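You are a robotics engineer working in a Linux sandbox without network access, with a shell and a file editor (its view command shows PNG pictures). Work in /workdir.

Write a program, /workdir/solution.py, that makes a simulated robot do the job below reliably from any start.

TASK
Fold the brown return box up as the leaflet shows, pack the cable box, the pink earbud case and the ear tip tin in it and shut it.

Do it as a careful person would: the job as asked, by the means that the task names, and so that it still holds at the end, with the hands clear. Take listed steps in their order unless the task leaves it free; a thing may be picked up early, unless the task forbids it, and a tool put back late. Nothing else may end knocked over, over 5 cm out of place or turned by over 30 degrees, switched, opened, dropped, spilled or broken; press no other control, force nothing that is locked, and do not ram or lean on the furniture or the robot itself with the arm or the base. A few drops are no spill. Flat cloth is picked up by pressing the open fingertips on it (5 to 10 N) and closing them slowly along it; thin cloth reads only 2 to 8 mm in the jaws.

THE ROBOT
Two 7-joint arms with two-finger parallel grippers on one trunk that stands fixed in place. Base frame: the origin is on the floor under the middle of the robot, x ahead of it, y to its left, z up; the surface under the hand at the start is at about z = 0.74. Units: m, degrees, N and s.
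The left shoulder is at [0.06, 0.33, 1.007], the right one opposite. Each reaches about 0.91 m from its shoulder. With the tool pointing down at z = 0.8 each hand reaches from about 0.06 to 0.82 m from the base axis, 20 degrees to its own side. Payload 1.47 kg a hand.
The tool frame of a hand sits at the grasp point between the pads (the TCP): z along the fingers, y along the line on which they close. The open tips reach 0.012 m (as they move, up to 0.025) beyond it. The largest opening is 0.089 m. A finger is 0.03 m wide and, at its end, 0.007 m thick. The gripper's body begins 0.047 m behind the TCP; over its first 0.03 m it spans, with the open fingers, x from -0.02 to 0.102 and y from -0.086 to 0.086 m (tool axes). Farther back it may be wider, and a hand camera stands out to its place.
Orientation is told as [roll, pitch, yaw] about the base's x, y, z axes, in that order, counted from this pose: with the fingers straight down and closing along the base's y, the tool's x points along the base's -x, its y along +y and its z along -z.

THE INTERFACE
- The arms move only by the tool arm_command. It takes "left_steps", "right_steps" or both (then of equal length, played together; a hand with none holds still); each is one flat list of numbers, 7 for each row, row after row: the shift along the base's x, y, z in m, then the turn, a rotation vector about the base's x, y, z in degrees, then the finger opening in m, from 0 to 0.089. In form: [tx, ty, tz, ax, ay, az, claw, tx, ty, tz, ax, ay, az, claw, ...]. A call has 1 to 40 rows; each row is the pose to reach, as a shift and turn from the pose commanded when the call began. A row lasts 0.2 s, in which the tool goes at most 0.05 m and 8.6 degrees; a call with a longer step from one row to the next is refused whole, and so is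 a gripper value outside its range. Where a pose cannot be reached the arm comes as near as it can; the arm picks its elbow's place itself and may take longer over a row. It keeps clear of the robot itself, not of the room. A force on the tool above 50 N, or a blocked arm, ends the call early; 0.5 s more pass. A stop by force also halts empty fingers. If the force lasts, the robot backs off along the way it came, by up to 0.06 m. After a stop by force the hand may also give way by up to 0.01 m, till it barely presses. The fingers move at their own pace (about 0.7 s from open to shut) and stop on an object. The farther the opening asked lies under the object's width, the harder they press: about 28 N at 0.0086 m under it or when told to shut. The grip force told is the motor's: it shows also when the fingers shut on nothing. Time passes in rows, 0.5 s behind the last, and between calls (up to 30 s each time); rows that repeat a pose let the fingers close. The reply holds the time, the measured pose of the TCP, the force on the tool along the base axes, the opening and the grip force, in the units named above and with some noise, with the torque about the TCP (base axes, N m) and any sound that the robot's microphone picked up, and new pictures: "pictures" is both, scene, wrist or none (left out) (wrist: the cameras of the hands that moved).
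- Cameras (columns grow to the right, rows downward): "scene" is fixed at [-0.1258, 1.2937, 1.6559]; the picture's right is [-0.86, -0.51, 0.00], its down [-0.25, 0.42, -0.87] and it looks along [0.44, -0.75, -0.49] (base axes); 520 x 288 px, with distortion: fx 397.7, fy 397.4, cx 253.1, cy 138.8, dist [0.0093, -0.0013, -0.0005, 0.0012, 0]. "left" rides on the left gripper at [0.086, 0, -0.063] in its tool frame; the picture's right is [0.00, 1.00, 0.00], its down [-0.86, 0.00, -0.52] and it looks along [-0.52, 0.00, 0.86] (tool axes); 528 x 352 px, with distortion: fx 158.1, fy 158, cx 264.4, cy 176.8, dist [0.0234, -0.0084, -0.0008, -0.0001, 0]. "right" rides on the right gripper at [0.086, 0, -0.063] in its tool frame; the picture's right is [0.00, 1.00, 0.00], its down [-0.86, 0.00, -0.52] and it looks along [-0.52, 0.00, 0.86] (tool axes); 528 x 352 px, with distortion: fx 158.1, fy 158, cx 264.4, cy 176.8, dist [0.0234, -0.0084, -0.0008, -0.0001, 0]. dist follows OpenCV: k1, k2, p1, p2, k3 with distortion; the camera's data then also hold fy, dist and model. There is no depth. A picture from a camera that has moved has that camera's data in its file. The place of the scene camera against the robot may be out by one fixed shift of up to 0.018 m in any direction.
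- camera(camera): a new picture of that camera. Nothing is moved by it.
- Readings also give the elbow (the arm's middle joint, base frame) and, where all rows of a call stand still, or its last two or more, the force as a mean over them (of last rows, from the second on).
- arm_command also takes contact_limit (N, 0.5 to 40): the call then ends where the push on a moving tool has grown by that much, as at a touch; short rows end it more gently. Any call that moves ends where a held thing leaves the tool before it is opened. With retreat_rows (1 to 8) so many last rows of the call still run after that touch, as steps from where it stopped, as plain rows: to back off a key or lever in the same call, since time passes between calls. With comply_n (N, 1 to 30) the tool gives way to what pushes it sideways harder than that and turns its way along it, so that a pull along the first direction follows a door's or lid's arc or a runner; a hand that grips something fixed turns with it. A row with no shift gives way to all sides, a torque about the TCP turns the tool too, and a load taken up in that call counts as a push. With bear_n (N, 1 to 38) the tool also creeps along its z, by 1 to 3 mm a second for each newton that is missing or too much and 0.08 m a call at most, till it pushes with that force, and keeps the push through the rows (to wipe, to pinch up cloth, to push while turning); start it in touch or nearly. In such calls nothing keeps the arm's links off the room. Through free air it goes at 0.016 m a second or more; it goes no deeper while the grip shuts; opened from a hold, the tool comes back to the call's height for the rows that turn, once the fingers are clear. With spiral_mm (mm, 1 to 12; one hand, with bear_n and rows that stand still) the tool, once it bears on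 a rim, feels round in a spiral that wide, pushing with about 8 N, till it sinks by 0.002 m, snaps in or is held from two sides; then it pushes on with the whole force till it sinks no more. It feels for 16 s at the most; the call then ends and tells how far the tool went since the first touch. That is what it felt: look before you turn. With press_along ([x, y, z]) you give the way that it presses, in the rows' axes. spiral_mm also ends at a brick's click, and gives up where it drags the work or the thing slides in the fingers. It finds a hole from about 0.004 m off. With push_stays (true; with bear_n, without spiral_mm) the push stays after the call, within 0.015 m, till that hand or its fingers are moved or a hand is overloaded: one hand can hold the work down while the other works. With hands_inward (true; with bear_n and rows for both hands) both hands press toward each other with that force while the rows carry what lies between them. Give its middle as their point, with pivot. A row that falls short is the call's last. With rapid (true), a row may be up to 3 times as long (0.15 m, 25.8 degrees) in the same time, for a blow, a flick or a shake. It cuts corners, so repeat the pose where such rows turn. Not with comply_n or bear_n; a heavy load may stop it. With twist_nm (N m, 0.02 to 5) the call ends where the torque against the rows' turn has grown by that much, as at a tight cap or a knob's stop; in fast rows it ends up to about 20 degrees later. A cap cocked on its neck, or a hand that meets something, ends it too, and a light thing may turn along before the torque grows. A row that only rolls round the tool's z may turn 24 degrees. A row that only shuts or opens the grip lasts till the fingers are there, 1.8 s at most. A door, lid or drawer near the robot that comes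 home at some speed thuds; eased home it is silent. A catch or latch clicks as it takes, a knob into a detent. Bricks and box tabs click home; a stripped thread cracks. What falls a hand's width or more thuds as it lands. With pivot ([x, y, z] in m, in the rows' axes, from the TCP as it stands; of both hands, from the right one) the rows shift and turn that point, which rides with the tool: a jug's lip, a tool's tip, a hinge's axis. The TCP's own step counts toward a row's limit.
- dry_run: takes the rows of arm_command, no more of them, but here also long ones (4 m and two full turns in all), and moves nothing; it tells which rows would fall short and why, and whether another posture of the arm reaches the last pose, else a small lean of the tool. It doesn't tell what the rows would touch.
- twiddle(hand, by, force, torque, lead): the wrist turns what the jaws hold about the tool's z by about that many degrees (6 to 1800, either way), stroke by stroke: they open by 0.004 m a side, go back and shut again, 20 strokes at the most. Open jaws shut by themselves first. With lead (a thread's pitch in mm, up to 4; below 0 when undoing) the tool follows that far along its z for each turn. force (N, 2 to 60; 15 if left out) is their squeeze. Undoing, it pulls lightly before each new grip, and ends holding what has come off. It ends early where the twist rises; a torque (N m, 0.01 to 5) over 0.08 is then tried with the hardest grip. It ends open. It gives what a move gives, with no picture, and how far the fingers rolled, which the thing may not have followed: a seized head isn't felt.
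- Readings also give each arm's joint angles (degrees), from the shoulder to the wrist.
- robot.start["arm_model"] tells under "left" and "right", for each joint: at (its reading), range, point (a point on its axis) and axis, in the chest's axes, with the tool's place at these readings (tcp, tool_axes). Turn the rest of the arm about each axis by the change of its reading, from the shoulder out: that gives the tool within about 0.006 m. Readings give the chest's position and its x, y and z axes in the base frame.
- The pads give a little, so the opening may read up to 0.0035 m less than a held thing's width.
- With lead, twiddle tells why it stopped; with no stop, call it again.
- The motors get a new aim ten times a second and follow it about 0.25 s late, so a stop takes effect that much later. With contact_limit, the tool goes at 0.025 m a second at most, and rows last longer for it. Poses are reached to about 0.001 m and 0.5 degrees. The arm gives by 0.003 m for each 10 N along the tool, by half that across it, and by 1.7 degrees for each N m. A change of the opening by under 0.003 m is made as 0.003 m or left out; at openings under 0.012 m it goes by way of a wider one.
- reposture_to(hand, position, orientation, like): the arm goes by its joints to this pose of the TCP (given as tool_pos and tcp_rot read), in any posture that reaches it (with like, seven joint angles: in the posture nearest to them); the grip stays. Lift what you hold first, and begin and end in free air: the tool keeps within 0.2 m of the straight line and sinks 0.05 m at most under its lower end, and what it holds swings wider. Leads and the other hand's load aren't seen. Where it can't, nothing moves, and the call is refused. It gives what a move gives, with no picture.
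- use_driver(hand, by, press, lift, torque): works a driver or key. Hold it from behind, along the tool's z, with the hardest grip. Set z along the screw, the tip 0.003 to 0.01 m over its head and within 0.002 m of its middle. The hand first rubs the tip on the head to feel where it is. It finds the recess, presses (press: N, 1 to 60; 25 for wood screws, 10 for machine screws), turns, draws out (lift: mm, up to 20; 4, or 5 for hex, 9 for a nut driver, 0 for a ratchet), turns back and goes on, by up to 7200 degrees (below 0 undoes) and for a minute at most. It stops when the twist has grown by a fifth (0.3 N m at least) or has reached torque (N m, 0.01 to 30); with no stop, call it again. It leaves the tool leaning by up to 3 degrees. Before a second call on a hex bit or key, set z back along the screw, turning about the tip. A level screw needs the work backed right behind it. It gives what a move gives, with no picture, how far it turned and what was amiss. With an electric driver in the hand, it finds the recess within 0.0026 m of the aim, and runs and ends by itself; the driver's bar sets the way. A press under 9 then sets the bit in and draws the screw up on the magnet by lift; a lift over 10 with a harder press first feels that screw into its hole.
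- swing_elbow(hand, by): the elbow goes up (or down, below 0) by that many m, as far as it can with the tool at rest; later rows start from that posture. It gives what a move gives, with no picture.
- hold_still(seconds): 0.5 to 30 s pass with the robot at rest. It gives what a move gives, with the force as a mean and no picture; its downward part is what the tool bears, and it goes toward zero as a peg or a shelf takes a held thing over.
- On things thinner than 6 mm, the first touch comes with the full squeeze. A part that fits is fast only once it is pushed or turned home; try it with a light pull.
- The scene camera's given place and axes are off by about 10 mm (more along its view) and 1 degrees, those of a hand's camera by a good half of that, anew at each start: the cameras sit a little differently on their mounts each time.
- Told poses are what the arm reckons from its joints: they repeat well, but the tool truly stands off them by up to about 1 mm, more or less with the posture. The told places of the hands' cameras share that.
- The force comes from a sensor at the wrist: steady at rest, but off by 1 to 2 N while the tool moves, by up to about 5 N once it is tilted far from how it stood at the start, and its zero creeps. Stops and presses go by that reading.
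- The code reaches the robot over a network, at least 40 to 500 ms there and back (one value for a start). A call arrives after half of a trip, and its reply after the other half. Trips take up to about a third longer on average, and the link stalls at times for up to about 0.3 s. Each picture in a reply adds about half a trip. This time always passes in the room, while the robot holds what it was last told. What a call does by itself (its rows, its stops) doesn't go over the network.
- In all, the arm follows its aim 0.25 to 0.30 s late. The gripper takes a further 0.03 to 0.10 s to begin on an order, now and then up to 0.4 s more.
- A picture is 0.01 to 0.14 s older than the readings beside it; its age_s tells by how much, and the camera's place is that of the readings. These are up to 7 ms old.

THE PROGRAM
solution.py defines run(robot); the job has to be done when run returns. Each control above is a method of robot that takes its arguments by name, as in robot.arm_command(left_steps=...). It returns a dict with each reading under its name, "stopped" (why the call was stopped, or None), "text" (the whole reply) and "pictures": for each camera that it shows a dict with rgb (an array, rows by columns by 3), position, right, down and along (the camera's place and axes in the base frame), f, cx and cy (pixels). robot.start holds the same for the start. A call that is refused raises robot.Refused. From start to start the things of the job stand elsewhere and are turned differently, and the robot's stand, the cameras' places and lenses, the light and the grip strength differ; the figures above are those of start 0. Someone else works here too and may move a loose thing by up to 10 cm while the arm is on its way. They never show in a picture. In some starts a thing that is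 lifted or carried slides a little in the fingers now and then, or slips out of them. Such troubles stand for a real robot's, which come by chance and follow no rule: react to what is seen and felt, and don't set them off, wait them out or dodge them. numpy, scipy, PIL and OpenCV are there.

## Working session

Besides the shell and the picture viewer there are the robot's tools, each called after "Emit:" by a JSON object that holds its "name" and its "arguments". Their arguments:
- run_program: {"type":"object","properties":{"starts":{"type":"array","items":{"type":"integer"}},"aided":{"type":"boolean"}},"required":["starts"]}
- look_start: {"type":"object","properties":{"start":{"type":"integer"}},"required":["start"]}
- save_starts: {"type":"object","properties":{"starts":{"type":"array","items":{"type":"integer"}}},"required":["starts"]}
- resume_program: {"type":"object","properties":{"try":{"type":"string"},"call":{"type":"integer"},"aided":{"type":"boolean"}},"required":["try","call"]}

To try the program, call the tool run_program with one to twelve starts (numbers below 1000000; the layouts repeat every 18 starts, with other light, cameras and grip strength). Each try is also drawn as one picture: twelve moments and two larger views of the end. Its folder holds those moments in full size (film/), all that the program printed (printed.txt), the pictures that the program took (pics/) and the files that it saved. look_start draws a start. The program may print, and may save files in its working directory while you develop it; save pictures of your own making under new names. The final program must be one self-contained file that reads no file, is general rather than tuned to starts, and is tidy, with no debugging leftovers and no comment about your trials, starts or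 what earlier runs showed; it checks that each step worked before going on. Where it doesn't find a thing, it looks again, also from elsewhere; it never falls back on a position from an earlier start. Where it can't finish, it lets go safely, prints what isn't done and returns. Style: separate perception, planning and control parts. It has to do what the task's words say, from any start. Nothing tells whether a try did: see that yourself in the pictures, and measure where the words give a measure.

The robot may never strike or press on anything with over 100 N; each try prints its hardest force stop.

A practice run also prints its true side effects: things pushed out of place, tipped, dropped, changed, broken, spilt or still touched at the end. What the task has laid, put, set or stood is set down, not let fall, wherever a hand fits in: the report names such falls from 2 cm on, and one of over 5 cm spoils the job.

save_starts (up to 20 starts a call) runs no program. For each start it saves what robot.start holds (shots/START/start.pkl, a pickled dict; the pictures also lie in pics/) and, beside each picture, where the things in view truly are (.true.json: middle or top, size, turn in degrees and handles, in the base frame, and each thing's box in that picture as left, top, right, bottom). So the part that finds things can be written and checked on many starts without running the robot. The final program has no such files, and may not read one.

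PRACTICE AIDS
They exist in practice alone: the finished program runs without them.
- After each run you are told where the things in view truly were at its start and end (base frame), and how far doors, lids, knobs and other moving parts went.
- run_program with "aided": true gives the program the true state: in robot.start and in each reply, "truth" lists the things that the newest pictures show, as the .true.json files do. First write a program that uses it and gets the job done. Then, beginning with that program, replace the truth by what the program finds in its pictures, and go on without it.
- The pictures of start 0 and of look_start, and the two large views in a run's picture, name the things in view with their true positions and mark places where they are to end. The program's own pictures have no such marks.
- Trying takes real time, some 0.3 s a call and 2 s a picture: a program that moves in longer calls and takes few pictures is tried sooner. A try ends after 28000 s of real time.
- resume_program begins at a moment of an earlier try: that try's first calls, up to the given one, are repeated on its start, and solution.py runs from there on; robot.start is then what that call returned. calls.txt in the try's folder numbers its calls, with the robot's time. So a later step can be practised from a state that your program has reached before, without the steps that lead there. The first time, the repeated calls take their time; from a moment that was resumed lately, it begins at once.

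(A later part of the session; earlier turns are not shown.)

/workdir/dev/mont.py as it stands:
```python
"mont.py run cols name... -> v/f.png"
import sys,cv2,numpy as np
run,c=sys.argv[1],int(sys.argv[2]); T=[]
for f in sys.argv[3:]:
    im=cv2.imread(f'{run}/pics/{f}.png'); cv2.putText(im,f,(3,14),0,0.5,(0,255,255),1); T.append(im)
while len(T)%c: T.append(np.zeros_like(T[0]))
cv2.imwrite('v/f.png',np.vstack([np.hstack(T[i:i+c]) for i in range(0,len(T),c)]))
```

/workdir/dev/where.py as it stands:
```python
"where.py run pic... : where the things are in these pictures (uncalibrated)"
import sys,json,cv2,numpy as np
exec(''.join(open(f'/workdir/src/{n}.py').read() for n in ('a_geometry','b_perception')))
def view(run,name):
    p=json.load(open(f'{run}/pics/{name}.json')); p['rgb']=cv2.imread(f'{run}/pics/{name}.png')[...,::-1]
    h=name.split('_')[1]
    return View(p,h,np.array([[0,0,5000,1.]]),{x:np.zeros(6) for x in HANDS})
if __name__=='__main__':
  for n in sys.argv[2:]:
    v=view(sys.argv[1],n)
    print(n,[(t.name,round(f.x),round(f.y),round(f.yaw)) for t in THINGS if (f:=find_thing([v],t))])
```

```bash
cd /workdir && wc -l src/*.py && cat src/e_job.py
```

```text
   288 src/a_geometry.py
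   464 src/b_perception.py
   512 src/c_planning.py
   156 src/d_control.py
   696 src/e_job.py
   117 src/z_debug.py
  2233 total


# ======================================================================================
# The job
# ======================================================================================

def doubt(panel, angles):
    return [{panel: float(angle)} for angle in angles]


def panel_doubt(panel):
    return doubt(panel, range(0, 95, 9))


def ear_doubt(side, end):
    return doubt(f"{side} {end} ear", range(-45, 100, 9))


def side_doubts(side):
    return [panel_doubt(f"{side} side"), ear_doubt(side, "front"), ear_doubt(side, "back")]


def walls(front, top, inner):
    return {"front wall": front, "wall top": top, "inner wall": inner}


def tray(tipped, back_wall):
    return {"tipped": tipped, "back wall": back_wall}


def lid(back_wall, top, flap=55):
    return {"back wall": back_wall, "lid": top, "flap": flap}


UPRIGHT_DOUBTS = [doubt(f"{side} side", (72, 80, 88)) for side in HANDS]
LATCHED = walls(90, 82, 98)
STRAIGHT_WALL = [walls(0, 0, 0), walls(0, 4, 11), walls(0, 10, 4), walls(25, 11, 4), walls(44, 11, 4)]
BENT_WALL = [walls(front, *rest) for front in (15, 30, 45, 60) for rest in ((25, 30), (42, 45), (52, 62))]
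TRAY_DOUBT = [tray(a, 0) for a in (28, 34, 40, 46)] + [tray(0, a) for a in (0, 25, 33, 41, 50)]
TRAY_LOOKOUT = hover(0, 20, -90, 180)
OPEN_LID = doubt("back wall", (25, 33, 41, 50))
BENT_LID = [lid(40, 0), lid(50, 15), lid(50, 48), lid(70, 48), lid(84, 62, 70), lid(85, 78, 93), lid(87, 92, 90)]
SHUT = {**BENT_LID[-1], "left wing": 90, "right wing": 90}


class Job:
    """The steps of the leaflet and the packing, each with its check."""

    def __init__(self, robot):
        self.arms = Arms(robot)
        self.box = self.site = self.desk = self.free = self.holding = None
        self.crosswise = False
        self.things, self.packed, self.lost = {}, set(), set()

    def steps(self):
        return [("find the box and the things", self.survey),
                ("raise the right side", partial(self.raise_side, "right")),
                ("raise the left side", partial(self.raise_side, "left")),
                ("lay the box crosswise", self.lay_crosswise),
                ("fold the back ears in", partial(self.fold_ears, "back")),
                ("fold the front ears in", partial(self.fold_ears, "front")),
                ("raise the front wall", self.raise_front_wall),
                ("lock the inner wall", self.lock_inner_wall),
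                ("crease the back wall", self.tip_tray),
                ("fold the left wing", partial(self.fold_wing, "left")),
                ("fold the right wing", partial(self.fold_wing, "right")),
                ("fold the flap", self.fold_flap),
                ("raise the back wall", self.lower_tray),
                *((f"pack the {name}", partial(self.pack, name)) for name in PACKING),
                ("shut the lid", self.shut_lid)]

    def attempt(self, name, step, tries=6):
        for count in range(tries):
            try:
                if count:
                    self.withdraw()
                    self.look_around()
                step()
                return True
            except (Trouble, ValueError) as trouble:
                print(f"{name}: {trouble}")
        return False

    # ---- moving in the box's axes

    def go(self, hand, path, **options):
        return self.arms.move({hand: [self.box.pose(pose) for pose in path]}, **options)

    def go_both(self, left, right, **options):
        """Both hands get rows, so that one that only presses keeps its push."""
        paths = {hand: [self.box.pose(pose) for pose in path] or [self.arms.aim[hand]]
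                 for hand, path in zip(HANDS, (left, right))}
        self.arms.move(paths, **options)

    def travel_height(self):
        return max(165.0, max(face[..., 2].max() for face in self.box.faces().values()) + 75)

    def travel(self, hand, pose):
        if self.arms.twisted(hand):
            self.go_home(hand)
        self.arms.travel(hand, pose, self.travel_height())

    def fly(self, hand, pose):
        self.travel(hand, self.box.pose(pose))

    def go_home(self, hand, *busy):
        pose = home(hand, self.box.y, self.arms.aim[OTHER[hand]].p[1], *busy)
        twisted = self.arms.twisted(hand)
        self.arms.travel(hand, pose, self.travel_height())
        if twisted or self.arms.twisted(hand):
            self.arms.move({hand: [pose + 80 * Z]})
            self.arms.unwind(hand, pose + 80 * Z)

    def release(self):
        if self.holding:
            hand, self.holding = self.holding[0], None
            self.go_home(hand)

    def withdraw(self):
        """Let go of whatever the jaws hold and take both hands away."""
        self.holding = None
        for hand in sorted(HANDS, key=lambda hand: -self.arms.pose(hand).p[2]):
            self.arms.let_go(hand)
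            self.arms.move({hand: [self.arms.aim[hand] + max(120 - self.arms.aim[hand].p[2], 10) * Z]}, pace=20)
        if self.box:
            for hand in HANDS:
                self.go_home(hand)

    # ---- looking

    def sweep_views(self):
        """Pairs of pictures of the desk, each from other places."""
        for x, y, yaw in ((560, 165, 180), (480, 185, 90), (440, 230, 180), (520, 260, 135), (420, 150, 200)):
            self.arms.move({hand: transit(hand, self.arms.aim[hand], hover(x, s * y - 15, s * yaw, 270), 0)
                            for hand, s in SIGN.items()})
            yield [self.arms.look(hand) for hand in HANDS]

    def survey(self):
        """Find the blank and the things, learn how the cameras sit, and plan where to work."""
        pictures = self.arms.reply["pictures"]
        views = [self.arms.view(hand, pictures[hand]) for hand in HANDS if hand in pictures]
        for hand in HANDS:
            self.arms.unwind(hand, hover(430, 240 * SIGN[hand], 180, 280))
        for pair in self.sweep_views():
            views = views[-4:] + pair
            if len(views) < 6:
                continue
            guess = search_box(views, Box(500, 0, 0), np.arange(0, 360, 5))
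            box, quality = fit_box(views, guess, calibrate=True, spans=(10, 6, 3, 2.5))
            for view in views:
                view.mask_robot()
            things = [find_thing(views, thing) for thing in THINGS]
            if quality > 0.8 and all(things):
                self.box, self.things = box, {thing.name: thing for thing in things}
                self.desk = DeskMap(views, box, things)
                self.site = choose_site(self.desk)
                self.free = keep_free(box, self.site, sides_done=False)
                return
        raise Trouble("they are not all in sight")

    def look_around(self):
        """Find the box and the things again, wherever they have got to."""
        if self.box is None:
            return
        self.lost, best = set(self.things) - self.packed, (self.box, 0.45)
        for pair in self.sweep_views():
            fits = [locate_box(view, self.box, []) for view in pair]
            best = max(best, *fits, key=lambda fit: fit[1])
            self.note_things(pair, 450)
            if best[1] > 0.6 and not self.lost:
                break
        if best[0].offset(self.box) > 35:
            self.box = best[0]
        for hand in HANDS:
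            self.go_home(hand)

    def sight(self, views, thing, within):
        """A thing as these pictures show it, not too far from where it was.

        Against the card of the tray the cable box is found by its shape as well, in case its print is hidden."""
        def possible(foot):
            distance = np.linalg.norm(foot - thing.foot)
            return distance < 25 or (distance < within and not self.desk.taken(foot))

        found = find_thing(views, thing, possible)
        if found is None and thing.name == CABLE_BOX.name and self.box.fold("back wall") > 10:
            return find_thing(views, thing, self.box.has_in_tray, by_print=False)
        return found

    def note_things(self, views, within=130):
        """Follow things that have moved."""
        for name, thing in self.things.items():
            found = self.sight(views, thing, 130 if name in self.packed else within)
            if found:
                self.lost.discard(name)
                self.things[name] = found if np.linalg.norm(found.foot - thing.foot) > 12 else thing

    def observe(self, hand, *doubts):
        """Look at the box from where the hand is; gives how far it was from where it was known."""
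        view = self.arms.look(hand)
        box, quality = locate_box(view, self.box, doubts)
        if quality < 0.45:
            raise Trouble("the box does not look as it should")
        moved, self.box = self.box.offset(box), box
        self.note_things([view])
        return moved

    def inspect(self, hand, lookout, *doubts):
        for _ in range(3):
            self.fly(hand, lookout)
            if self.observe(hand, *doubts) < 20:
                return
        raise Trouble("the box does not stay where it is")

    def expect(self, panel, least):
        if self.box.fold(panel) < least:
            raise Trouble(f"the {panel} stands at {self.box.fold(panel):.0f} degrees only")

    # ---- making room and holding the box down

    def in_the_way(self):
        return [name for name, thing in self.things.items()
                if self.free is not None and DESK_GRID.read(self.free, thing.hull()).min() < 4]

    def clear_things(self):
        for _ in range(6):
            if not self.in_the_way():
                return
            self.release()
            self.park(self.in_the_way()[0], self.free)
        raise Trouble("things are in the way")

    def restore_order(self):
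        """Take things out of the way, and put the box back if it has been pushed off its site."""
        self.clear_things()
        if self.crosswise and self.box.offset(self.site) > 45 and self.box.fold("tipped") < 10:
            self.lay_crosswise()

    def prepare(self, hand, lookout, hold, *doubts):
        """Have the other hand hold the box down, and see the box from this one."""
        other = OTHER[hand]
        for _ in range(4):
            self.restore_order()
            if self.holding != (other, *hold.p):
                self.release()
                self.go_home(hand)
                self.fly(other, hold + 70 * Z)
                self.fly(hand, lookout)
                if self.observe(hand, *doubts) > 12 or self.in_the_way():
                    self.go_home(hand)
                    self.go_home(other)
                    continue
                self.holding = (other, *hold.p)
                self.go(other, way_down(hold, self.box), pace=20, rest=0)
                self.arms.press(other, self.box.pose(hold))
            self.fly(hand, lookout)
            if self.observe(hand, *doubts) < 12 and not self.in_the_way():
                return
            self.go_home(hand)
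            self.release()
        raise Trouble("the box does not stay where it is")

    # ---- folding

    def push_on(self, hand, crease):
        return self.arms.force(hand) @ self.box.axes @ crease.way

    def curl_edge(self, hand, crease, top=40):
        """Feel for the desk and the panel's edge and curl it up.  Gives the crease as felt."""
        self.fly(hand, crease.at_edge(7) + 70 * Z)
        rise = self.arms.feel_desk(hand, self.box.pose(crease.at_edge(7)))
        crease = crease.shifted((rise - 0.5) * Z)
        self.go(hand, [crease.at_edge(2), crease.at_edge(-4.5)], pace=1.5, rest=2)
        pose, aim = self.arms.pose(hand), self.arms.aim[hand]
        held_back = (pose.p - aim.p) @ self.box.axes @ crease.way + (pose.opening - aim.opening) / 2
        crease = crease.shifted((held_back - 4.5) * crease.way)
        compliance = give(hand, self.box, crease.hinge)
        self.go(hand, crease.curl(compliance, 0), pace=2, rest=2)
        missing = crease.PUSH - self.push_on(hand, crease)
        deeper = crease.shifted(-0.8 * np.clip(missing, -3, 5) * crease.way)
        self.go(hand, deeper.curl(compliance, 0) * 2 + deeper.curl(compliance, top), pace=3, rest=2)
        caught = self.push_on(hand, crease) > 4
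        self.go(hand, crease.let_go(), pace=6)
        if not caught:
            raise Trouble("the finger slid off the edge")
        return crease

    def fold_panel(self, hand, panel, crease, top, lean, dwell, spread=False):
        """Fold a panel over and hold it there for `dwell` seconds, so that the crease sets."""
        if self.box.fold(panel) < 17:
            crease = self.curl_edge(hand, crease)
        else:
            self.fly(hand, crease.let_go()[-1] + 70 * Z)
            self.go(hand, crease.let_go()[-1:], pace=20)
        if not self.go(hand, crease.hook(), pace=4, rest=0, contact_limit=8.0):
            raise Trouble(f"the finger did not get under the {panel}")
        self.go(hand, crease.fold_over(top, lean), pace=7, rest=2)
        self.arms.wait(0.4 * dwell)
        self.arms.make_up(hand, 0.4)
        self.arms.wait(0.6 * dwell)
        self.go(hand, crease.leave(top, lean, spread), pace=12, rest=0)
        self.box = self.box.folded({panel: top / 2})

    def raise_side(self, side):
        lookout, panel = hover(60, 160 * SIGN[side], 180), f"{side} side"
        self.free = keep_free(self.box, self.site, sides_done=False)
        if side == "left" and choose_side_place(self.box, self.site) is not self.box:
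            self.carry_box(choose_side_place(self.box, self.site))
        self.prepare(side, lookout, side_holder(OTHER[side], self.box), panel_doubt(panel))
        self.fold_panel(side, panel, SIDES[side], 165, 12, dwell=7, spread=True)
        self.inspect(side, lookout, *side_doubts(side))
        self.expect(panel, 60)

    def carry_box(self, goal):
        """Take the blank by its right side and lay it down elsewhere."""
        lookout = hover(60, -130, 180)
        self.clear_things()
        self.release()
        self.go_home("left")
        self.inspect("right", lookout, *side_doubts("right"))
        if self.box.offset(goal) < 20:
            return
        if self.in_the_way():
            raise Trouble("a thing has been put in the way")
        lean = np.clip(90 - self.box.fold("right side"), 4, 25)
        self.fly("right", side_grip(lean, 44) + 70 * Z)
        if not self.go("right", [side_grip(lean, 44)], pace=20, contact_limit=10.0):
            raise Trouble("a finger met the side")
        self.arms.squeeze("right", 0)
        if not self.arms.grips("right", CARD, 2):
            raise Trouble("the jaws missed the side")
        lifted = side_grip(25, 0) + 30 * Z
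        self.go("right", [lifted], pace=10, turn=4, carrying=True)
        places = box_way(self.box, goal)
        try:
            self.arms.move({"right": [place.pose(lifted) for place in places]}, pace=18, turn=6, carrying=True)
        finally:
            self.box = nearest_place(places, lifted, self.arms.pose("right"))
< truncated lines 346-412 >
... pace=2)
                self.go("left", [hover(-58, v, -90, 62, 0)], rest=0)
        self.box = self.box.folded(LATCHED)
        self.go_home("left")
        self.holding = None
        self.inspect("right", hover(20, 20, -90), BENT_WALL + [LATCHED])
        self.expect("inner wall", 80)
        self.box = self.box.folded(LATCHED)

    def pinch_walls(self):
        """Squeeze the inner wall home, drawing it up so that its tabs ride over the floor."""
        self.go("left", [wall_pinch(*row) for row in ((31, 12), (31, 5), (24, 5), (18, 6), (10, 8))], pace=3)
        for height in (9, 11, 13, 15):
            self.go("left", [wall_pinch(0, height)], rest=2)
            if 7 < self.arms.pose("left").opening < 10.8:
                return True
        return False

    def grip_front_wall(self, height):
        tipped = self.box.fold("tipped")
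        astride = wall_grip(height, tipped, 40)
        self.fly("right", astride - 65 * astride.axes[:, 2])
        if not self.go("right", [astride], pace=20, contact_limit=10.0):
            raise Trouble("a finger met the front wall")
        self.arms.squeeze("right", 0)
        if not self.arms.grips("right", 9.5, 3):
            raise Trouble("the jaws missed the front wall")

    def swing_tray(self, height, start, end):
        path = [wall_grip(height, angle, 0) for angle in np.linspace(start, end, int(abs(end - start) / 10) + 2)]
        self.go("right", path, pace=15, turn=6, carrying=True)

    def let_tray_go(self, height, tipped):
        self.arms.squeeze("right", 34)
        astride = wall_grip(height, tipped, 34)
        self.go("right", [astride - 60 * astride.axes[:, 2]], pace=20, rest=0)

    def tip_tray(self):
        """Crease the back wall by tipping the tray over it, and leave the lid lying flat."""
        lookout = hover(20, 20, -90)
        self.restore_order()
        self.inspect("right", lookout, TRAY_DOUBT)
        self.grip_front_wall(18)
        self.swing_tray(18, self.box.fold("tipped"), 91)
        self.arms.wait(2.0)
        self.swing_tray(18, 91, 38)
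        self.let_tray_go(18, 38)
        self.box = self.box.folded(tray(38, 0))
        self.inspect("right", hover(60, 20, -90, 170), TRAY_DOUBT)
        self.expect("tipped", 25)
        self.box = self.box.folded({"back wall": 0})

    def hold_lid(self, lookout, panel):
        doubts = [panel_doubt(panel)] if self.holding else [TRAY_DOUBT, panel_doubt(panel)]
        self.prepare("right", lookout, LID_HOLDER, *doubts)
        self.box = self.box.folded(tray(38, 0))

    def fold_wing(self, side):
        lookout, panel = hover(260, 110 * SIGN[side], 180), f"{side} wing"
        self.hold_lid(lookout, panel)
        self.fold_panel("right", panel, WINGS[side], 165, 12, dwell=2.5)
        self.inspect("right", lookout, panel_doubt(panel))
        self.expect(panel, 65)

    def fold_flap(self):
        lookout = hover(310, 20, -90)
        self.hold_lid(lookout, "flap")
        self.fold_panel("right", "flap", FLAP, 104, 30, dwell=1.5)
        self.inspect("right", lookout, panel_doubt("flap"))
        self.expect("flap", 32)

    def lower_tray(self):
        """Set the tray back on its floor, which lifts the back wall and the lid."""
        lookout = hover(20, 20, -90, 180)
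        self.go_home("right")
        self.release()
        self.free = None
        self.inspect("right", lookout, TRAY_DOUBT)
        if self.box.fold("tipped") > 10:
            self.grip_front_wall(26)
            self.swing_tray(26, self.box.fold("tipped"), 0)
            self.let_tray_go(26, 0)
            self.box = self.box.folded(tray(0, 35))
            self.inspect("right", lookout, TRAY_DOUBT)
        self.expect("back wall", 15)
        self.box = self.box.folded({"tipped": 0})

    # ---- handling the things

    def obstacles(self, name):
        return Obstacles(self.desk, self.box, [thing for thing in self.things.values() if thing.name != name])

    def sight_closely(self, hand, thing, above):
        """Look at a thing from a pose above it and, since glare can hide it, from both sides of that."""
        self.travel(hand, above)
        found = self.sight([self.arms.look(hand)], thing, 150)
        for side in (1, -1):
            if found is None:
                self.travel(hand, above + 80 * side * above.axes[:, 1] + (self.travel_height() - above.p[2]) * Z)
                found = self.sight([self.arms.look(hand)], thing, 150)
                self.travel(hand, above)
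        if found is None:
            raise Trouble(f"the {thing.name} is not where it was")
        return found

    def pick(self, hand, name, spans, leans=(0,)):
        """Look at a thing from close by and grip it.  Gives the hand's pose and the span between the jaws."""
        for _ in range(4):
            thing = self.things[name]
            grip, span = choose_grip(hand, thing, self.obstacles(name), spans, leans)
            self.go_home(OTHER[hand], thing.y)
            found = self.things[name] = self.sight_closely(hand, thing, grip.opened(WIDE) + 82 * Z)
            turn = 0 if thing.round else wrap(found.yaw - thing.yaw, period=180)
            if np.linalg.norm(found.foot - thing.foot) < 15 and abs(turn) < 20:
                grip = grip.turned(spin(Z, turn), thing.foot) + (found.foot - thing.foot)
                return self.close_on(hand, name, grip, span), span
        raise Trouble(f"the {name} does not stay where it is")

    def close_on(self, hand, name, grip, span, tolerance=4.5):
        self.arms.move({hand: [grip + 60 * Z]}, pace=25)
        if not self.arms.move({hand: [grip]}, pace=5, contact_limit=5.0):
            raise Trouble(f"a finger met something beside the {name}")
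        self.arms.squeeze(hand, span - 9)
        if not self.arms.grips(hand, span, tolerance):
            raise Trouble(f"the jaws missed the {name}")
        return grip.opened(span - 9)

    def put(self, hand, name, way, pose, span, depth=8.0):
        """Carry a thing along a way and set it down; gives how far above the pose it stood."""
        try:
            self.arms.move({hand: way}, pace=25, carrying=True)
            if not self.arms.grips(hand, span, 4.5):
                raise Trouble(f"the {name} slipped out of the jaws")
            rise = self.arms.set_down(hand, pose, depth)
        finally:
            self.things[name] = held_thing(self.things[name], self.arms.pose(hand), span)
        self.arms.squeeze(hand, span + 7)
        self.arms.move({hand: [self.arms.aim[hand] - 50 * pose.axes[:, 2]]}, pace=15, rest=0)
        return rise

    def park(self, name, free):
        """Move a thing to where it is out of the way, and in plain reach."""
        thing = self.things[name]
        others = [other for other in self.things.values() if other is not thing]
        hands = [hand for hand in HANDS if in_plain_reach(hand, thing.foot)] or [nearer_hand(thing.foot)]
        hand, _ = choose_parking(hands, thing, others, self.desk, free)
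        grip, span = self.pick(hand, name, (thing.width, thing.length), leans=(0, -25, 25))
        thing = self.things[name]
        _, spot = choose_parking([hand], thing, others, self.desk, free)
        there = grip + (spot - thing.foot)
        self.go_home(OTHER[hand], thing.y, spot[1])
        self.put(hand, name, way_across(hand, grip, there, Obstacles(self.desk, self.box, [])), there, span)

    def look_into_tray(self, hand):
        self.go_home(OTHER[hand])
        self.inspect(hand, TRAY_LOOKOUT, OPEN_LID)

    def sight_block(self, view, thing, top=None):
        """A thing that has fallen and may stand on any side; `top` is its height, once that has been felt."""
        if thing.name != CABLE_BOX.name:
            return find_block(view, thing, lambda point: not self.desk.taken(point), top or 40)
        blocks = [block for block in thing.stances() if top is None or abs(block.height - top) < 14]
        return find_block(view, thing, self.box.has_in_tray, top or 40) or find_plain(view, blocks, self.desk)

    def look_down_on(self, hand, name):
        """Find a fallen thing however it lies.  Gives a picture taken from straight above it."""
        last_seen = self.things[name]
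        for dx, dy in ((0, 0), (70, 0), (-70, 0), (0, 70), (0, -70)):
            thing = last_seen.at(last_seen.x + dx, last_seen.y + dy, 0)
            for _ in range(3):
                self.fly(hand, overhead(self.box, thing.foot))
                view = self.arms.look(hand)
                found = self.sight([view], thing, 150) or self.sight_block(view, thing)
                if found is None:
                    break
                centred = np.hypot(found.x - thing.x, found.y - thing.y) < 15
                thing = self.things[name] = thing.at(found.x, found.y, found.yaw)
                if centred:
                    return view
        raise Trouble(f"the {name} is not where it was")

    def retrieve(self, hand, name):
        """Grip a fallen thing at the height at which it is felt; one on edge is laid flat in the tray first.

        Gives the hand's pose and the span, or None for a thing that lies packed where the jaws cannot get at it."""
        for _ in range(3):
            view = self.look_down_on(hand, name)
            thing, obstacles = self.things[name], self.obstacles(name)
            touch = choose_touch(hand, thing, self.box, obstacles)
            self.travel(hand, touch + 70 * Z)
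            top = self.arms.feel_top(hand, touch)
            shape = (self.sight([view], replace(thing, z=max(top - thing.height, 0)), 25)
                     or self.sight_block(view, thing, top))
            if shape is None:
                raise Trouble(f"it is not clear how the {name} lies")
            flat = (shape.length, shape.width) == (thing.length, thing.width)
            shifts = (0,) if flat else (0, 11, -11)
            grip, span = choose_grip(hand, shape, obstacles, (shape.width, shape.length), shifts=shifts)
            self.travel(hand, grip + 82 * Z)
            if flat and top < 45 and lies_packed(shape, self.box) and grip_gap(grip, span, obstacles) < -3:
                return None
            if flat:
                return self.close_on(hand, name, grip, span), span
            grip = self.close_on(hand, name, grip, span, tolerance=8)
            tilted = choose_tilt(hand, shape, grip, self.box, obstacles)
            height = grip.p[2] + 70 if self.box.local(shape.foot)[0] < 66 else self.travel_height()
            way = transit(hand, grip, tilted + 45 * Z, height)
            self.put(hand, name, way, tilted, self.arms.pose(hand).opening, depth=22)
            self.look_into_tray(hand)
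        raise Trouble(f"the {name} does not lie flat")

    def fetch(self, name):
        """Grip a thing that lies on the desk.  Gives the hand, its pose and the span between the jaws."""
        thing, spans, obstacles = self.things[name], PACKING[name][2:], self.obstacles(name)
        hand = nearer_hand(thing.foot)
        room = grip_gap(*choose_grip(hand, thing, obstacles, spans), obstacles)
        if room < -2 or not in_plain_reach(hand, thing.foot):
            self.park(name, keep_free(self.box, self.box, sides_done=True))
            hand = nearer_hand(self.things[name].foot)
        return hand, self.pick(hand, name, spans)

    def pack(self, name):
        self.packed.discard(name)
        hand = nearer_hand(self.things[name].foot)
        self.look_into_tray(hand)
        if name in self.lost or self.box.has_in_tray(self.things[name].foot, 45):
            hold = self.retrieve(hand, name)
        else:
            hand, hold = self.fetch(name)
        if hold:
            self.lay_in_tray(hand, name, *hold)
        self.packed.add(name)

    def lay_in_tray(self, hand, name, grip, span):
        way, slot = way_into_tray(hand, self.things[name], grip, span, self.box, self.obstacles(name))
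        rise = self.put(hand, name, way, slot, span)
        self.look_into_tray(hand)
        if rise + self.things[name].height > 44 or not lies_packed(self.things[name], self.box):
            raise Trouble(f"the {name} does not lie well in the tray")

    # ---- shutting

    def shut_lid(self):
        """The right hand swings the lid over; the left one steadies the tray, then tucks the flap in."""
        tried = "lid" in self.box.folds
        self.go_home("right")
        self.inspect("left", hover(-70, 20, -90, 180), BENT_LID if tried else OPEN_LID)
        for name in PACKING:
            if not tried and not lies_packed(self.things[name], self.box):
                self.pack(name)
                raise Trouble(f"the {name} had to be packed again")
        start = min(self.box.fold("back wall"), 60)
        seat = front_pusher(-63, 53, x=-3)
        steady = seat - give("left", self.box, seat.p) @ [-2, 0, 14]
        self.fly("left", seat + [-20, 0, 50])
        self.fly("right", under_lid(start) + [28, 0, 95])
        self.go_both([seat + 4 * Z], [under_lid(start) + 20 * X], pace=25)
        self.go_both([steady], [], pace=5, rest=2)
        self.box = self.box.folded(BENT_LID[2])
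        rising = [under_lid(angle) for angle in np.linspace(start, 85, 6)]
        self.go_both([], rising + [on_lid(88).opened(70)] + [on_lid(gape) for gape in (80, 70, 62, 55)], pace=12)
        self.go_both([seat, front_pusher(-63, 53, 38, -14), front_pusher(-63, 46, 42)], [], pace=4)
        self.go_both([], [on_lid(gape) for gape in (48, 42, 35, 29, 26)], pace=4)
        self.go_both([front_pusher(-70, 47, 42), front_pusher(-105, 60, 40), front_pusher(-108, 100)], [], pace=15)
        depth = -37 if tried else -39
        self.go_both(flap_push(26, depth), [], pace=5)
        self.go_both([front_pusher(depth - 1.5, 67.5, 24), front_pusher(-49, 66, 24)], [on_lid(20), on_lid(16)], pace=3)
        self.go_both([front_pusher(-75, 68, 28), front_pusher(-120, 110)], [], pace=12, rest=0)
        self.go_both([], [on_lid(10, 28), on_lid(4, 22), on_lid(1, 18)], pace=4, rest=2)
        borne_up = self.arms.pose("right").p[2] - self.arms.aim["right"].p[2]
        lifted = on_lid(0, 18).opened(86)
        self.go("right", [lifted + 4 * Z, lifted + [20, 0, 90]], pace=10, rest=0)
        if borne_up > 6:
            raise Trouble("the lid does not go down")
        self.go_home("right")
        self.fly("left", hover(0, 60, -90, 170))
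        view = self.arms.look("left")
        box, quality = locate_box(view, self.box.folded(SHUT), [])
        if quality < 0.3 or view.stray_card(box) > 0.08:
            raise Trouble("the lid has not stayed shut")
        self.box = box


def run(robot):
    job = Job(robot)
    steps = job.steps()
    for index, (name, step) in enumerate(steps):
        if not job.attempt(name, step):
            print("Not done:", "; ".join(name for name, _ in steps[index:]))
            break
    if not job.attempt("take the hands away", job.withdraw, tries=1):
        print("Not done: take the hands away")
```

```bash
cd /workdir && python3 dev/where.py runs/070_start47015 314_right 323_right 326_right 329_right 339_left 340_right 345_right 348_right 367_right 386_right 405_right 424_right; python3 dev/mont.py runs/070_start47015 3 323_right 326_right 329_right 340_right 345_right 348_right 367_right 386_right 424_right; sed -n 255,292p runs/070_start47015/calls.txt | tr '\n' ';'
```

```text
314_right [('earbud case', 316, -330, -95), ('ear tip tin', 440, -336, 23)]
323_right []
326_right []
329_right [('ear tip tin', 448, -332, 79), ('cable box', 637, -361, -175)]
339_left []
340_right [('earbud case', 316, -329, 86), ('ear tip tin', 440, -336, 80), ('cable box', 705, -304, -172)]
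345_right []
348_right [('ear tip tin', 439, -329, 137), ('cable box', 705, -300, -173)]
367_right [('ear tip tin', 439, -329, 80), ('cable box', 705, -300, -174)]
386_right [('ear tip tin', 439, -329, 147), ('cable box', 705, -300, -173)]
405_right [('ear tip tin', 440, -330, 13), ('cable box', 704, -300, -173)]
424_right [('ear tip tin', 439, -329, 17), ('cable box', 705, -300, -174)]
255 607.1 s arm_command;256 610.2 s arm_command;257 613.0 s arm_command;258 614.2 s hold_still;259 615.3 s arm_command;260 616.7 s hold_still;261 619.8 s arm_command;262 622.0 s arm_command;263 623.1 s arm_command;264 623.1 s camera;265 627.3 s arm_command;266 631.8 s arm_command;267 632.8 s arm_command;268 636.3 s arm_command;269 636.3 s camera;270 640.1 s arm_command;271 643.6 s arm_command;272 645.4 s arm_command;273 648.9 s arm_command;274 650.7 s arm_command;275 651.9 s arm_command;276 654.2 s arm_command;277 654.3 s camera;278 657.9 s arm_command;279 659.3 s arm_command;280 659.4 s camera;281 662.0 s arm_command;282 666.6 s arm_command;283 666.7 s camera;284 668.1 s arm_command;285 671.3 s arm_command;286 673.4 s arm_command;287 674.4 s arm_command;288 676.2 s arm_command;289 677.7 s arm_command;290 682.4 s arm_command;291 684.8 s arm_command;292 684.9 s camera;
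```

View /workdir/v/f.png

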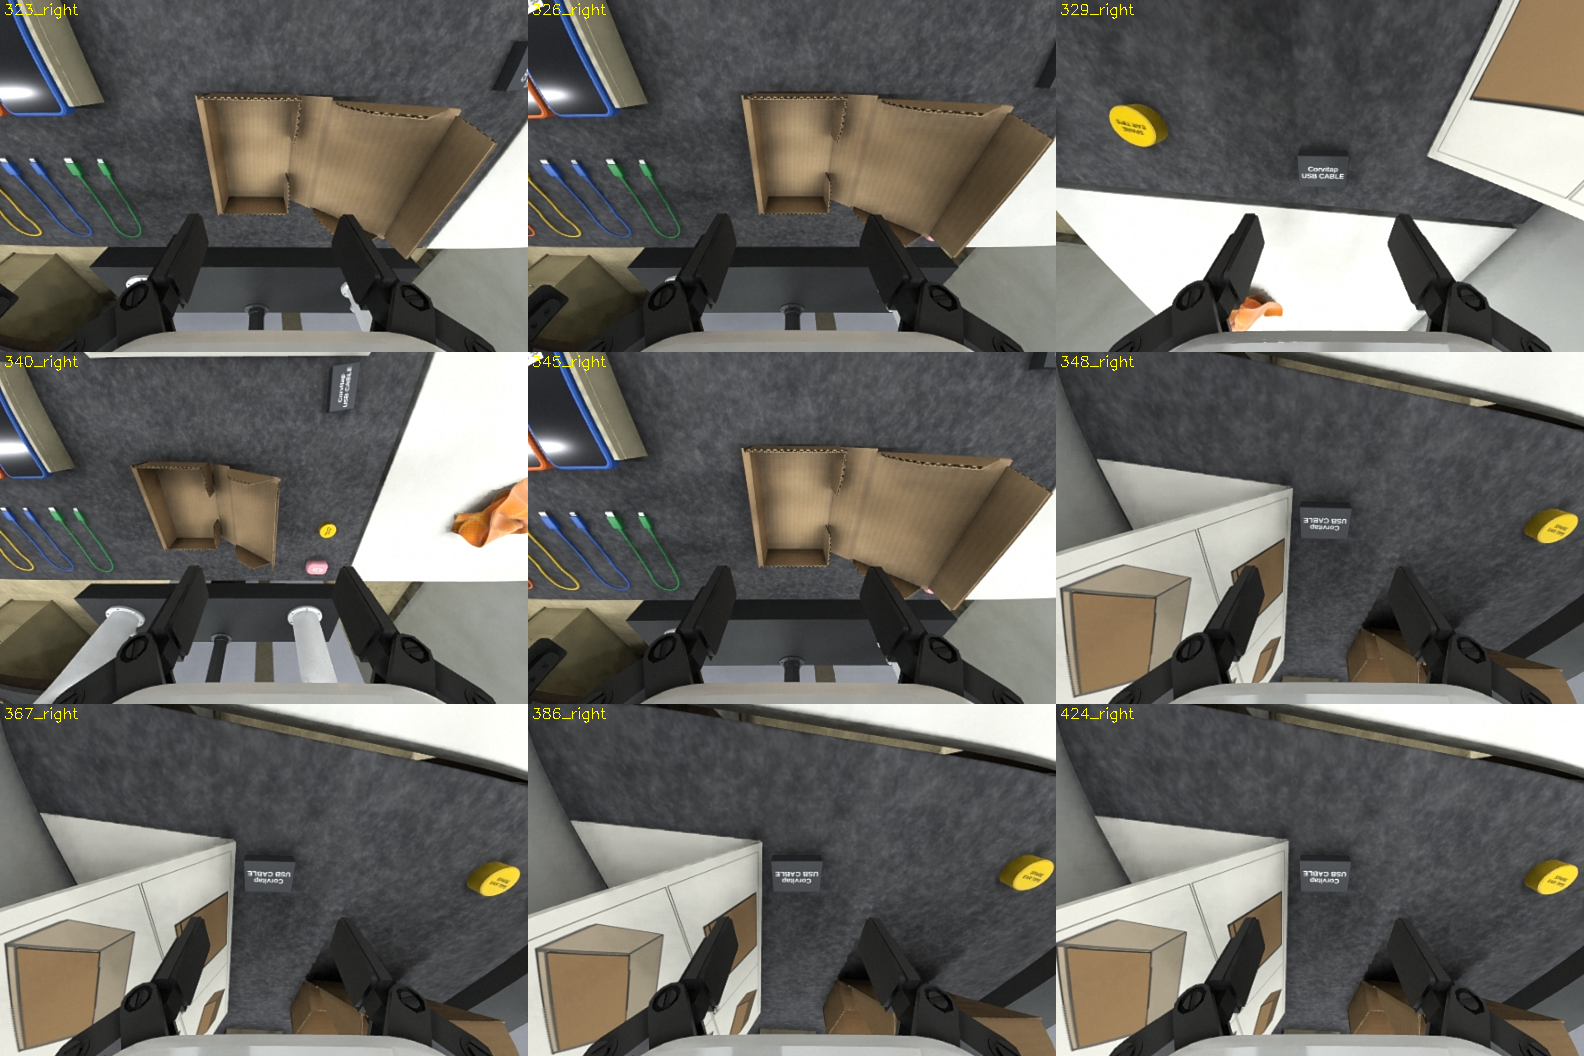

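```bash
cd /workdir && cat src/d_control.py
```

```text
# ======================================================================================
# Control: poses in, calls to the robot out
# ======================================================================================

class Arms:
    """Moves the hands along lists of poses, and tells what they feel and see."""

    def __init__(self, robot):
        self.robot, self.reply = robot, robot.start
        self.aim = {hand: self.pose(hand) for hand in HANDS}
        self.adrift = set()
        self.mounts = {hand: np.zeros(6) for hand in HANDS}
        self.clicks = 0

    def pose(self, hand):
        turn = Rotation.from_euler("xyz", self.reply[f"{hand}_tcp_rot"], degrees=True).as_matrix()
        return Pose(np.array(self.reply[f"{hand}_tool_pos"]) * 1000 - DESK, turn @ FINGERS_DOWN,
                    self.reply[f"{hand}_opening"] * 1000)

    def force(self, hand):
        return np.array(self.reply[f"{hand}_force"])

    def grips(self, hand, width, tolerance):
        return abs(self.pose(hand).opening - width) < tolerance and self.reply[f"{hand}_grasp_force"] > 4

    def view(self, hand, picture):
        other, elbow = self.pose(OTHER[hand]), np.array(self.reply[f"{OTHER[hand]}_elbow"]) * 1000 - DESK
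        forearm = np.c_[np.linspace(wrist(other), elbow, 7), np.full(7, 65)]
        balls = np.vstack([hand_balls(self.pose(hand), camera=False), hand_balls(other), forearm])
        return View(picture, hand, balls, self.mounts)

    def look(self, hand):
        return self.view(hand, self.robot.camera(camera=hand)["pictures"][hand])

    def move(self, paths, pace=40.0, turn=8.0, rest=1, carrying=False, **options):
        """Play paths for one or both hands.  Gives False if a touch that was asked for ended them."""
        rows = cut_into_rows({hand: [self.aim[hand], *path] for hand, path in paths.items()}, pace, turn)
        rows += rows[-1:] * rest
        while rows:
            count = next((k for k, row in enumerate(rows) if k == 40 or any(
                angle_between(self.aim[hand].axes, pose.axes) > 170 for hand, pose in row.items())), len(rows))
            stopped = self._send(rows[:count], options)
            if not stopped:
                rows = rows[count:]
            elif "held thing left" in stopped and not carrying:
                row = re.search(r"stopped in row (\d+)", self.reply["text"])
                rows = rows[max(int(row.group(1)) - 1, 1) if row else count:]
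            elif "as much as was asked" in stopped:
                return False
            else:
                raise Trouble(stopped)
        return True

    def _send(self, rows, options):
        steps = {}
        for hand in rows[0]:
            aim = self.aim[hand]
            steps[f"{hand}_steps"] = [float(number) for row in rows for number in (
                *(row[hand].p - aim.p) / 1000,
                *Rotation.from_matrix(row[hand].axes @ aim.axes.T).as_rotvec(degrees=True),
                np.clip(row[hand].opening, 0, WIDE) / 1000)]
        self._call(self.robot.arm_command, **steps, **options)
        text, stopped = self.reply["text"], self.reply["stopped"]
        self.clicks += sum(line.count("click") for line in re.findall(r"heard:.*", text))
        for hand, goal in rows[-1].items():
            self.aim[hand] = goal
            short = f"{hand} hand out of reach" in text
            if stopped or short or "bear_n" in options:
                self._take_over(hand)
                self.adrift.add(hand)
            if short and not stopped and np.linalg.norm(self.pose(hand).p - goal.p) > 12:
                stopped = f"the {hand} hand cannot reach there"
        return stopped

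    def _call(self, control, **arguments):
        try:
            self.reply = control(**arguments)
        except self.robot.Refused as refusal:
            raise Trouble(f"refused: {refusal}") from None

    def _take_over(self, hand):
        self.aim[hand] = self.pose(hand).opened(self.aim[hand].opening)

    def travel(self, hand, goal, height=165.0):
        """Through free air to a pose in free air."""
        start = self.aim[hand]
        if np.linalg.norm(goal.p - start.p) < 25 and angle_between(start.axes, goal.axes) < 10:
            height = 0
        self.move({hand: transit(hand, start, goal, height)}, rest=2 if hand in self.adrift else 1)
        if hand in self.adrift:
            self.adrift.remove(hand)
            self._take_over(hand)
            self.move({hand: [goal]})

    def twisted(self, hand):
        """Whether the upper arm or the forearm has rolled so far that a joint may soon be at its end."""
        angles = self.reply[f"{hand}_joint angles"]
        return abs(angles[0]) > 110 or abs(angles[2]) > 72 or abs(angles[4]) > 105

    def unwind(self, hand, pose):
        """Go to a pose with the elbow up and the last joint in the middle of its range."""
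        angles = Rotation.from_matrix(pose.axes @ FINGERS_DOWN).as_euler("xyz", degrees=True)
        self._call(self.robot.reposture_to, hand=hand, position=((pose.p + DESK) / 1000).tolist(),
                   orientation=angles.tolist(), like=posture(hand, pose))
        self.wait(0.5)
        self._take_over(hand)
        self.adrift.discard(hand)

    def wait(self, seconds):
        self._call(self.robot.hold_still, seconds=seconds)

    def press(self, hand, pose, force=32.0):
        """Bear down at a pose and keep bearing, slanted so that the arm's give does not drag."""
        way, distance = outward(hand, pose.p)
        down = -unit(way * np.interp(distance, [300, 600], [0.6, 0.42]) + Z)
        if not self.move({hand: [pose - 2 * down]}, pace=5, contact_limit=8.0):
            raise Trouble("the hand met something on its way down")
        self.move({hand: [self.aim[hand]]}, rest=7, bear_n=float(-down[2] * force), push_stays=True,
                  press_along=down.tolist())
        if self.force(hand)[2] < force / 2 or self.pose(hand).p[2] > pose.p[2] + 2:
            raise Trouble("the hand does not bear on the card")

    def feel_desk(self, hand, pose):
        """How far above a pose the fingertips meet something."""
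        self.move({hand: [pose + 15 * Z, pose + 4 * Z]}, pace=25)
        self.move({hand: [pose - 4 * Z]}, pace=0.6, contact_limit=1.5, rest=0)
        return self.pose(hand).p[2] - pose.p[2]

    def feel_top(self, hand, pose):
        """Come down gently toward a pose; gives the height at which the fingertips meet something."""
        if self.move({hand: [pose - 3 * Z]}, pace=2, rest=0, contact_limit=2.0):
            raise Trouble("the fingertips met nothing")
        return self.pose(hand).p[2] - finger_reach(0)

    def make_up(self, hand, share):
        """Aim on by a share of what the arm has given under its load."""
        aim = self.aim[hand]
        self.move({hand: [aim + share * (aim.p - self.pose(hand).p)]}, pace=3)

    def squeeze(self, hand, opening):
        self.move({hand: [self.aim[hand].opened(opening)]}, rest=2)

    def let_go(self, hand):
        """If the jaws hold something, lower it until it is borne, and open them."""
        pose = self.pose(hand)
        if pose.opening > 1.5 and self.reply[f"{hand}_grasp_force"] > 4:
            self.move({hand: [self.aim[hand] - max(pose.p[2] - 28, 1) * Z]}, pace=4, contact_limit=3.0)
            self.squeeze(hand, pose.opening + 14)

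    def set_down(self, hand, pose, depth=8.0):
        """Lower what the hand holds until it stands; gives how far above the pose that was."""
        if self.move({hand: [pose + 12 * Z]}, pace=15, rest=0, carrying=True, contact_limit=5.0):
            self.move({hand: [pose - depth * Z]}, pace=2, rest=0, carrying=True, contact_limit=3.0)
        return self.pose(hand).p[2] - pose.p[2]
```

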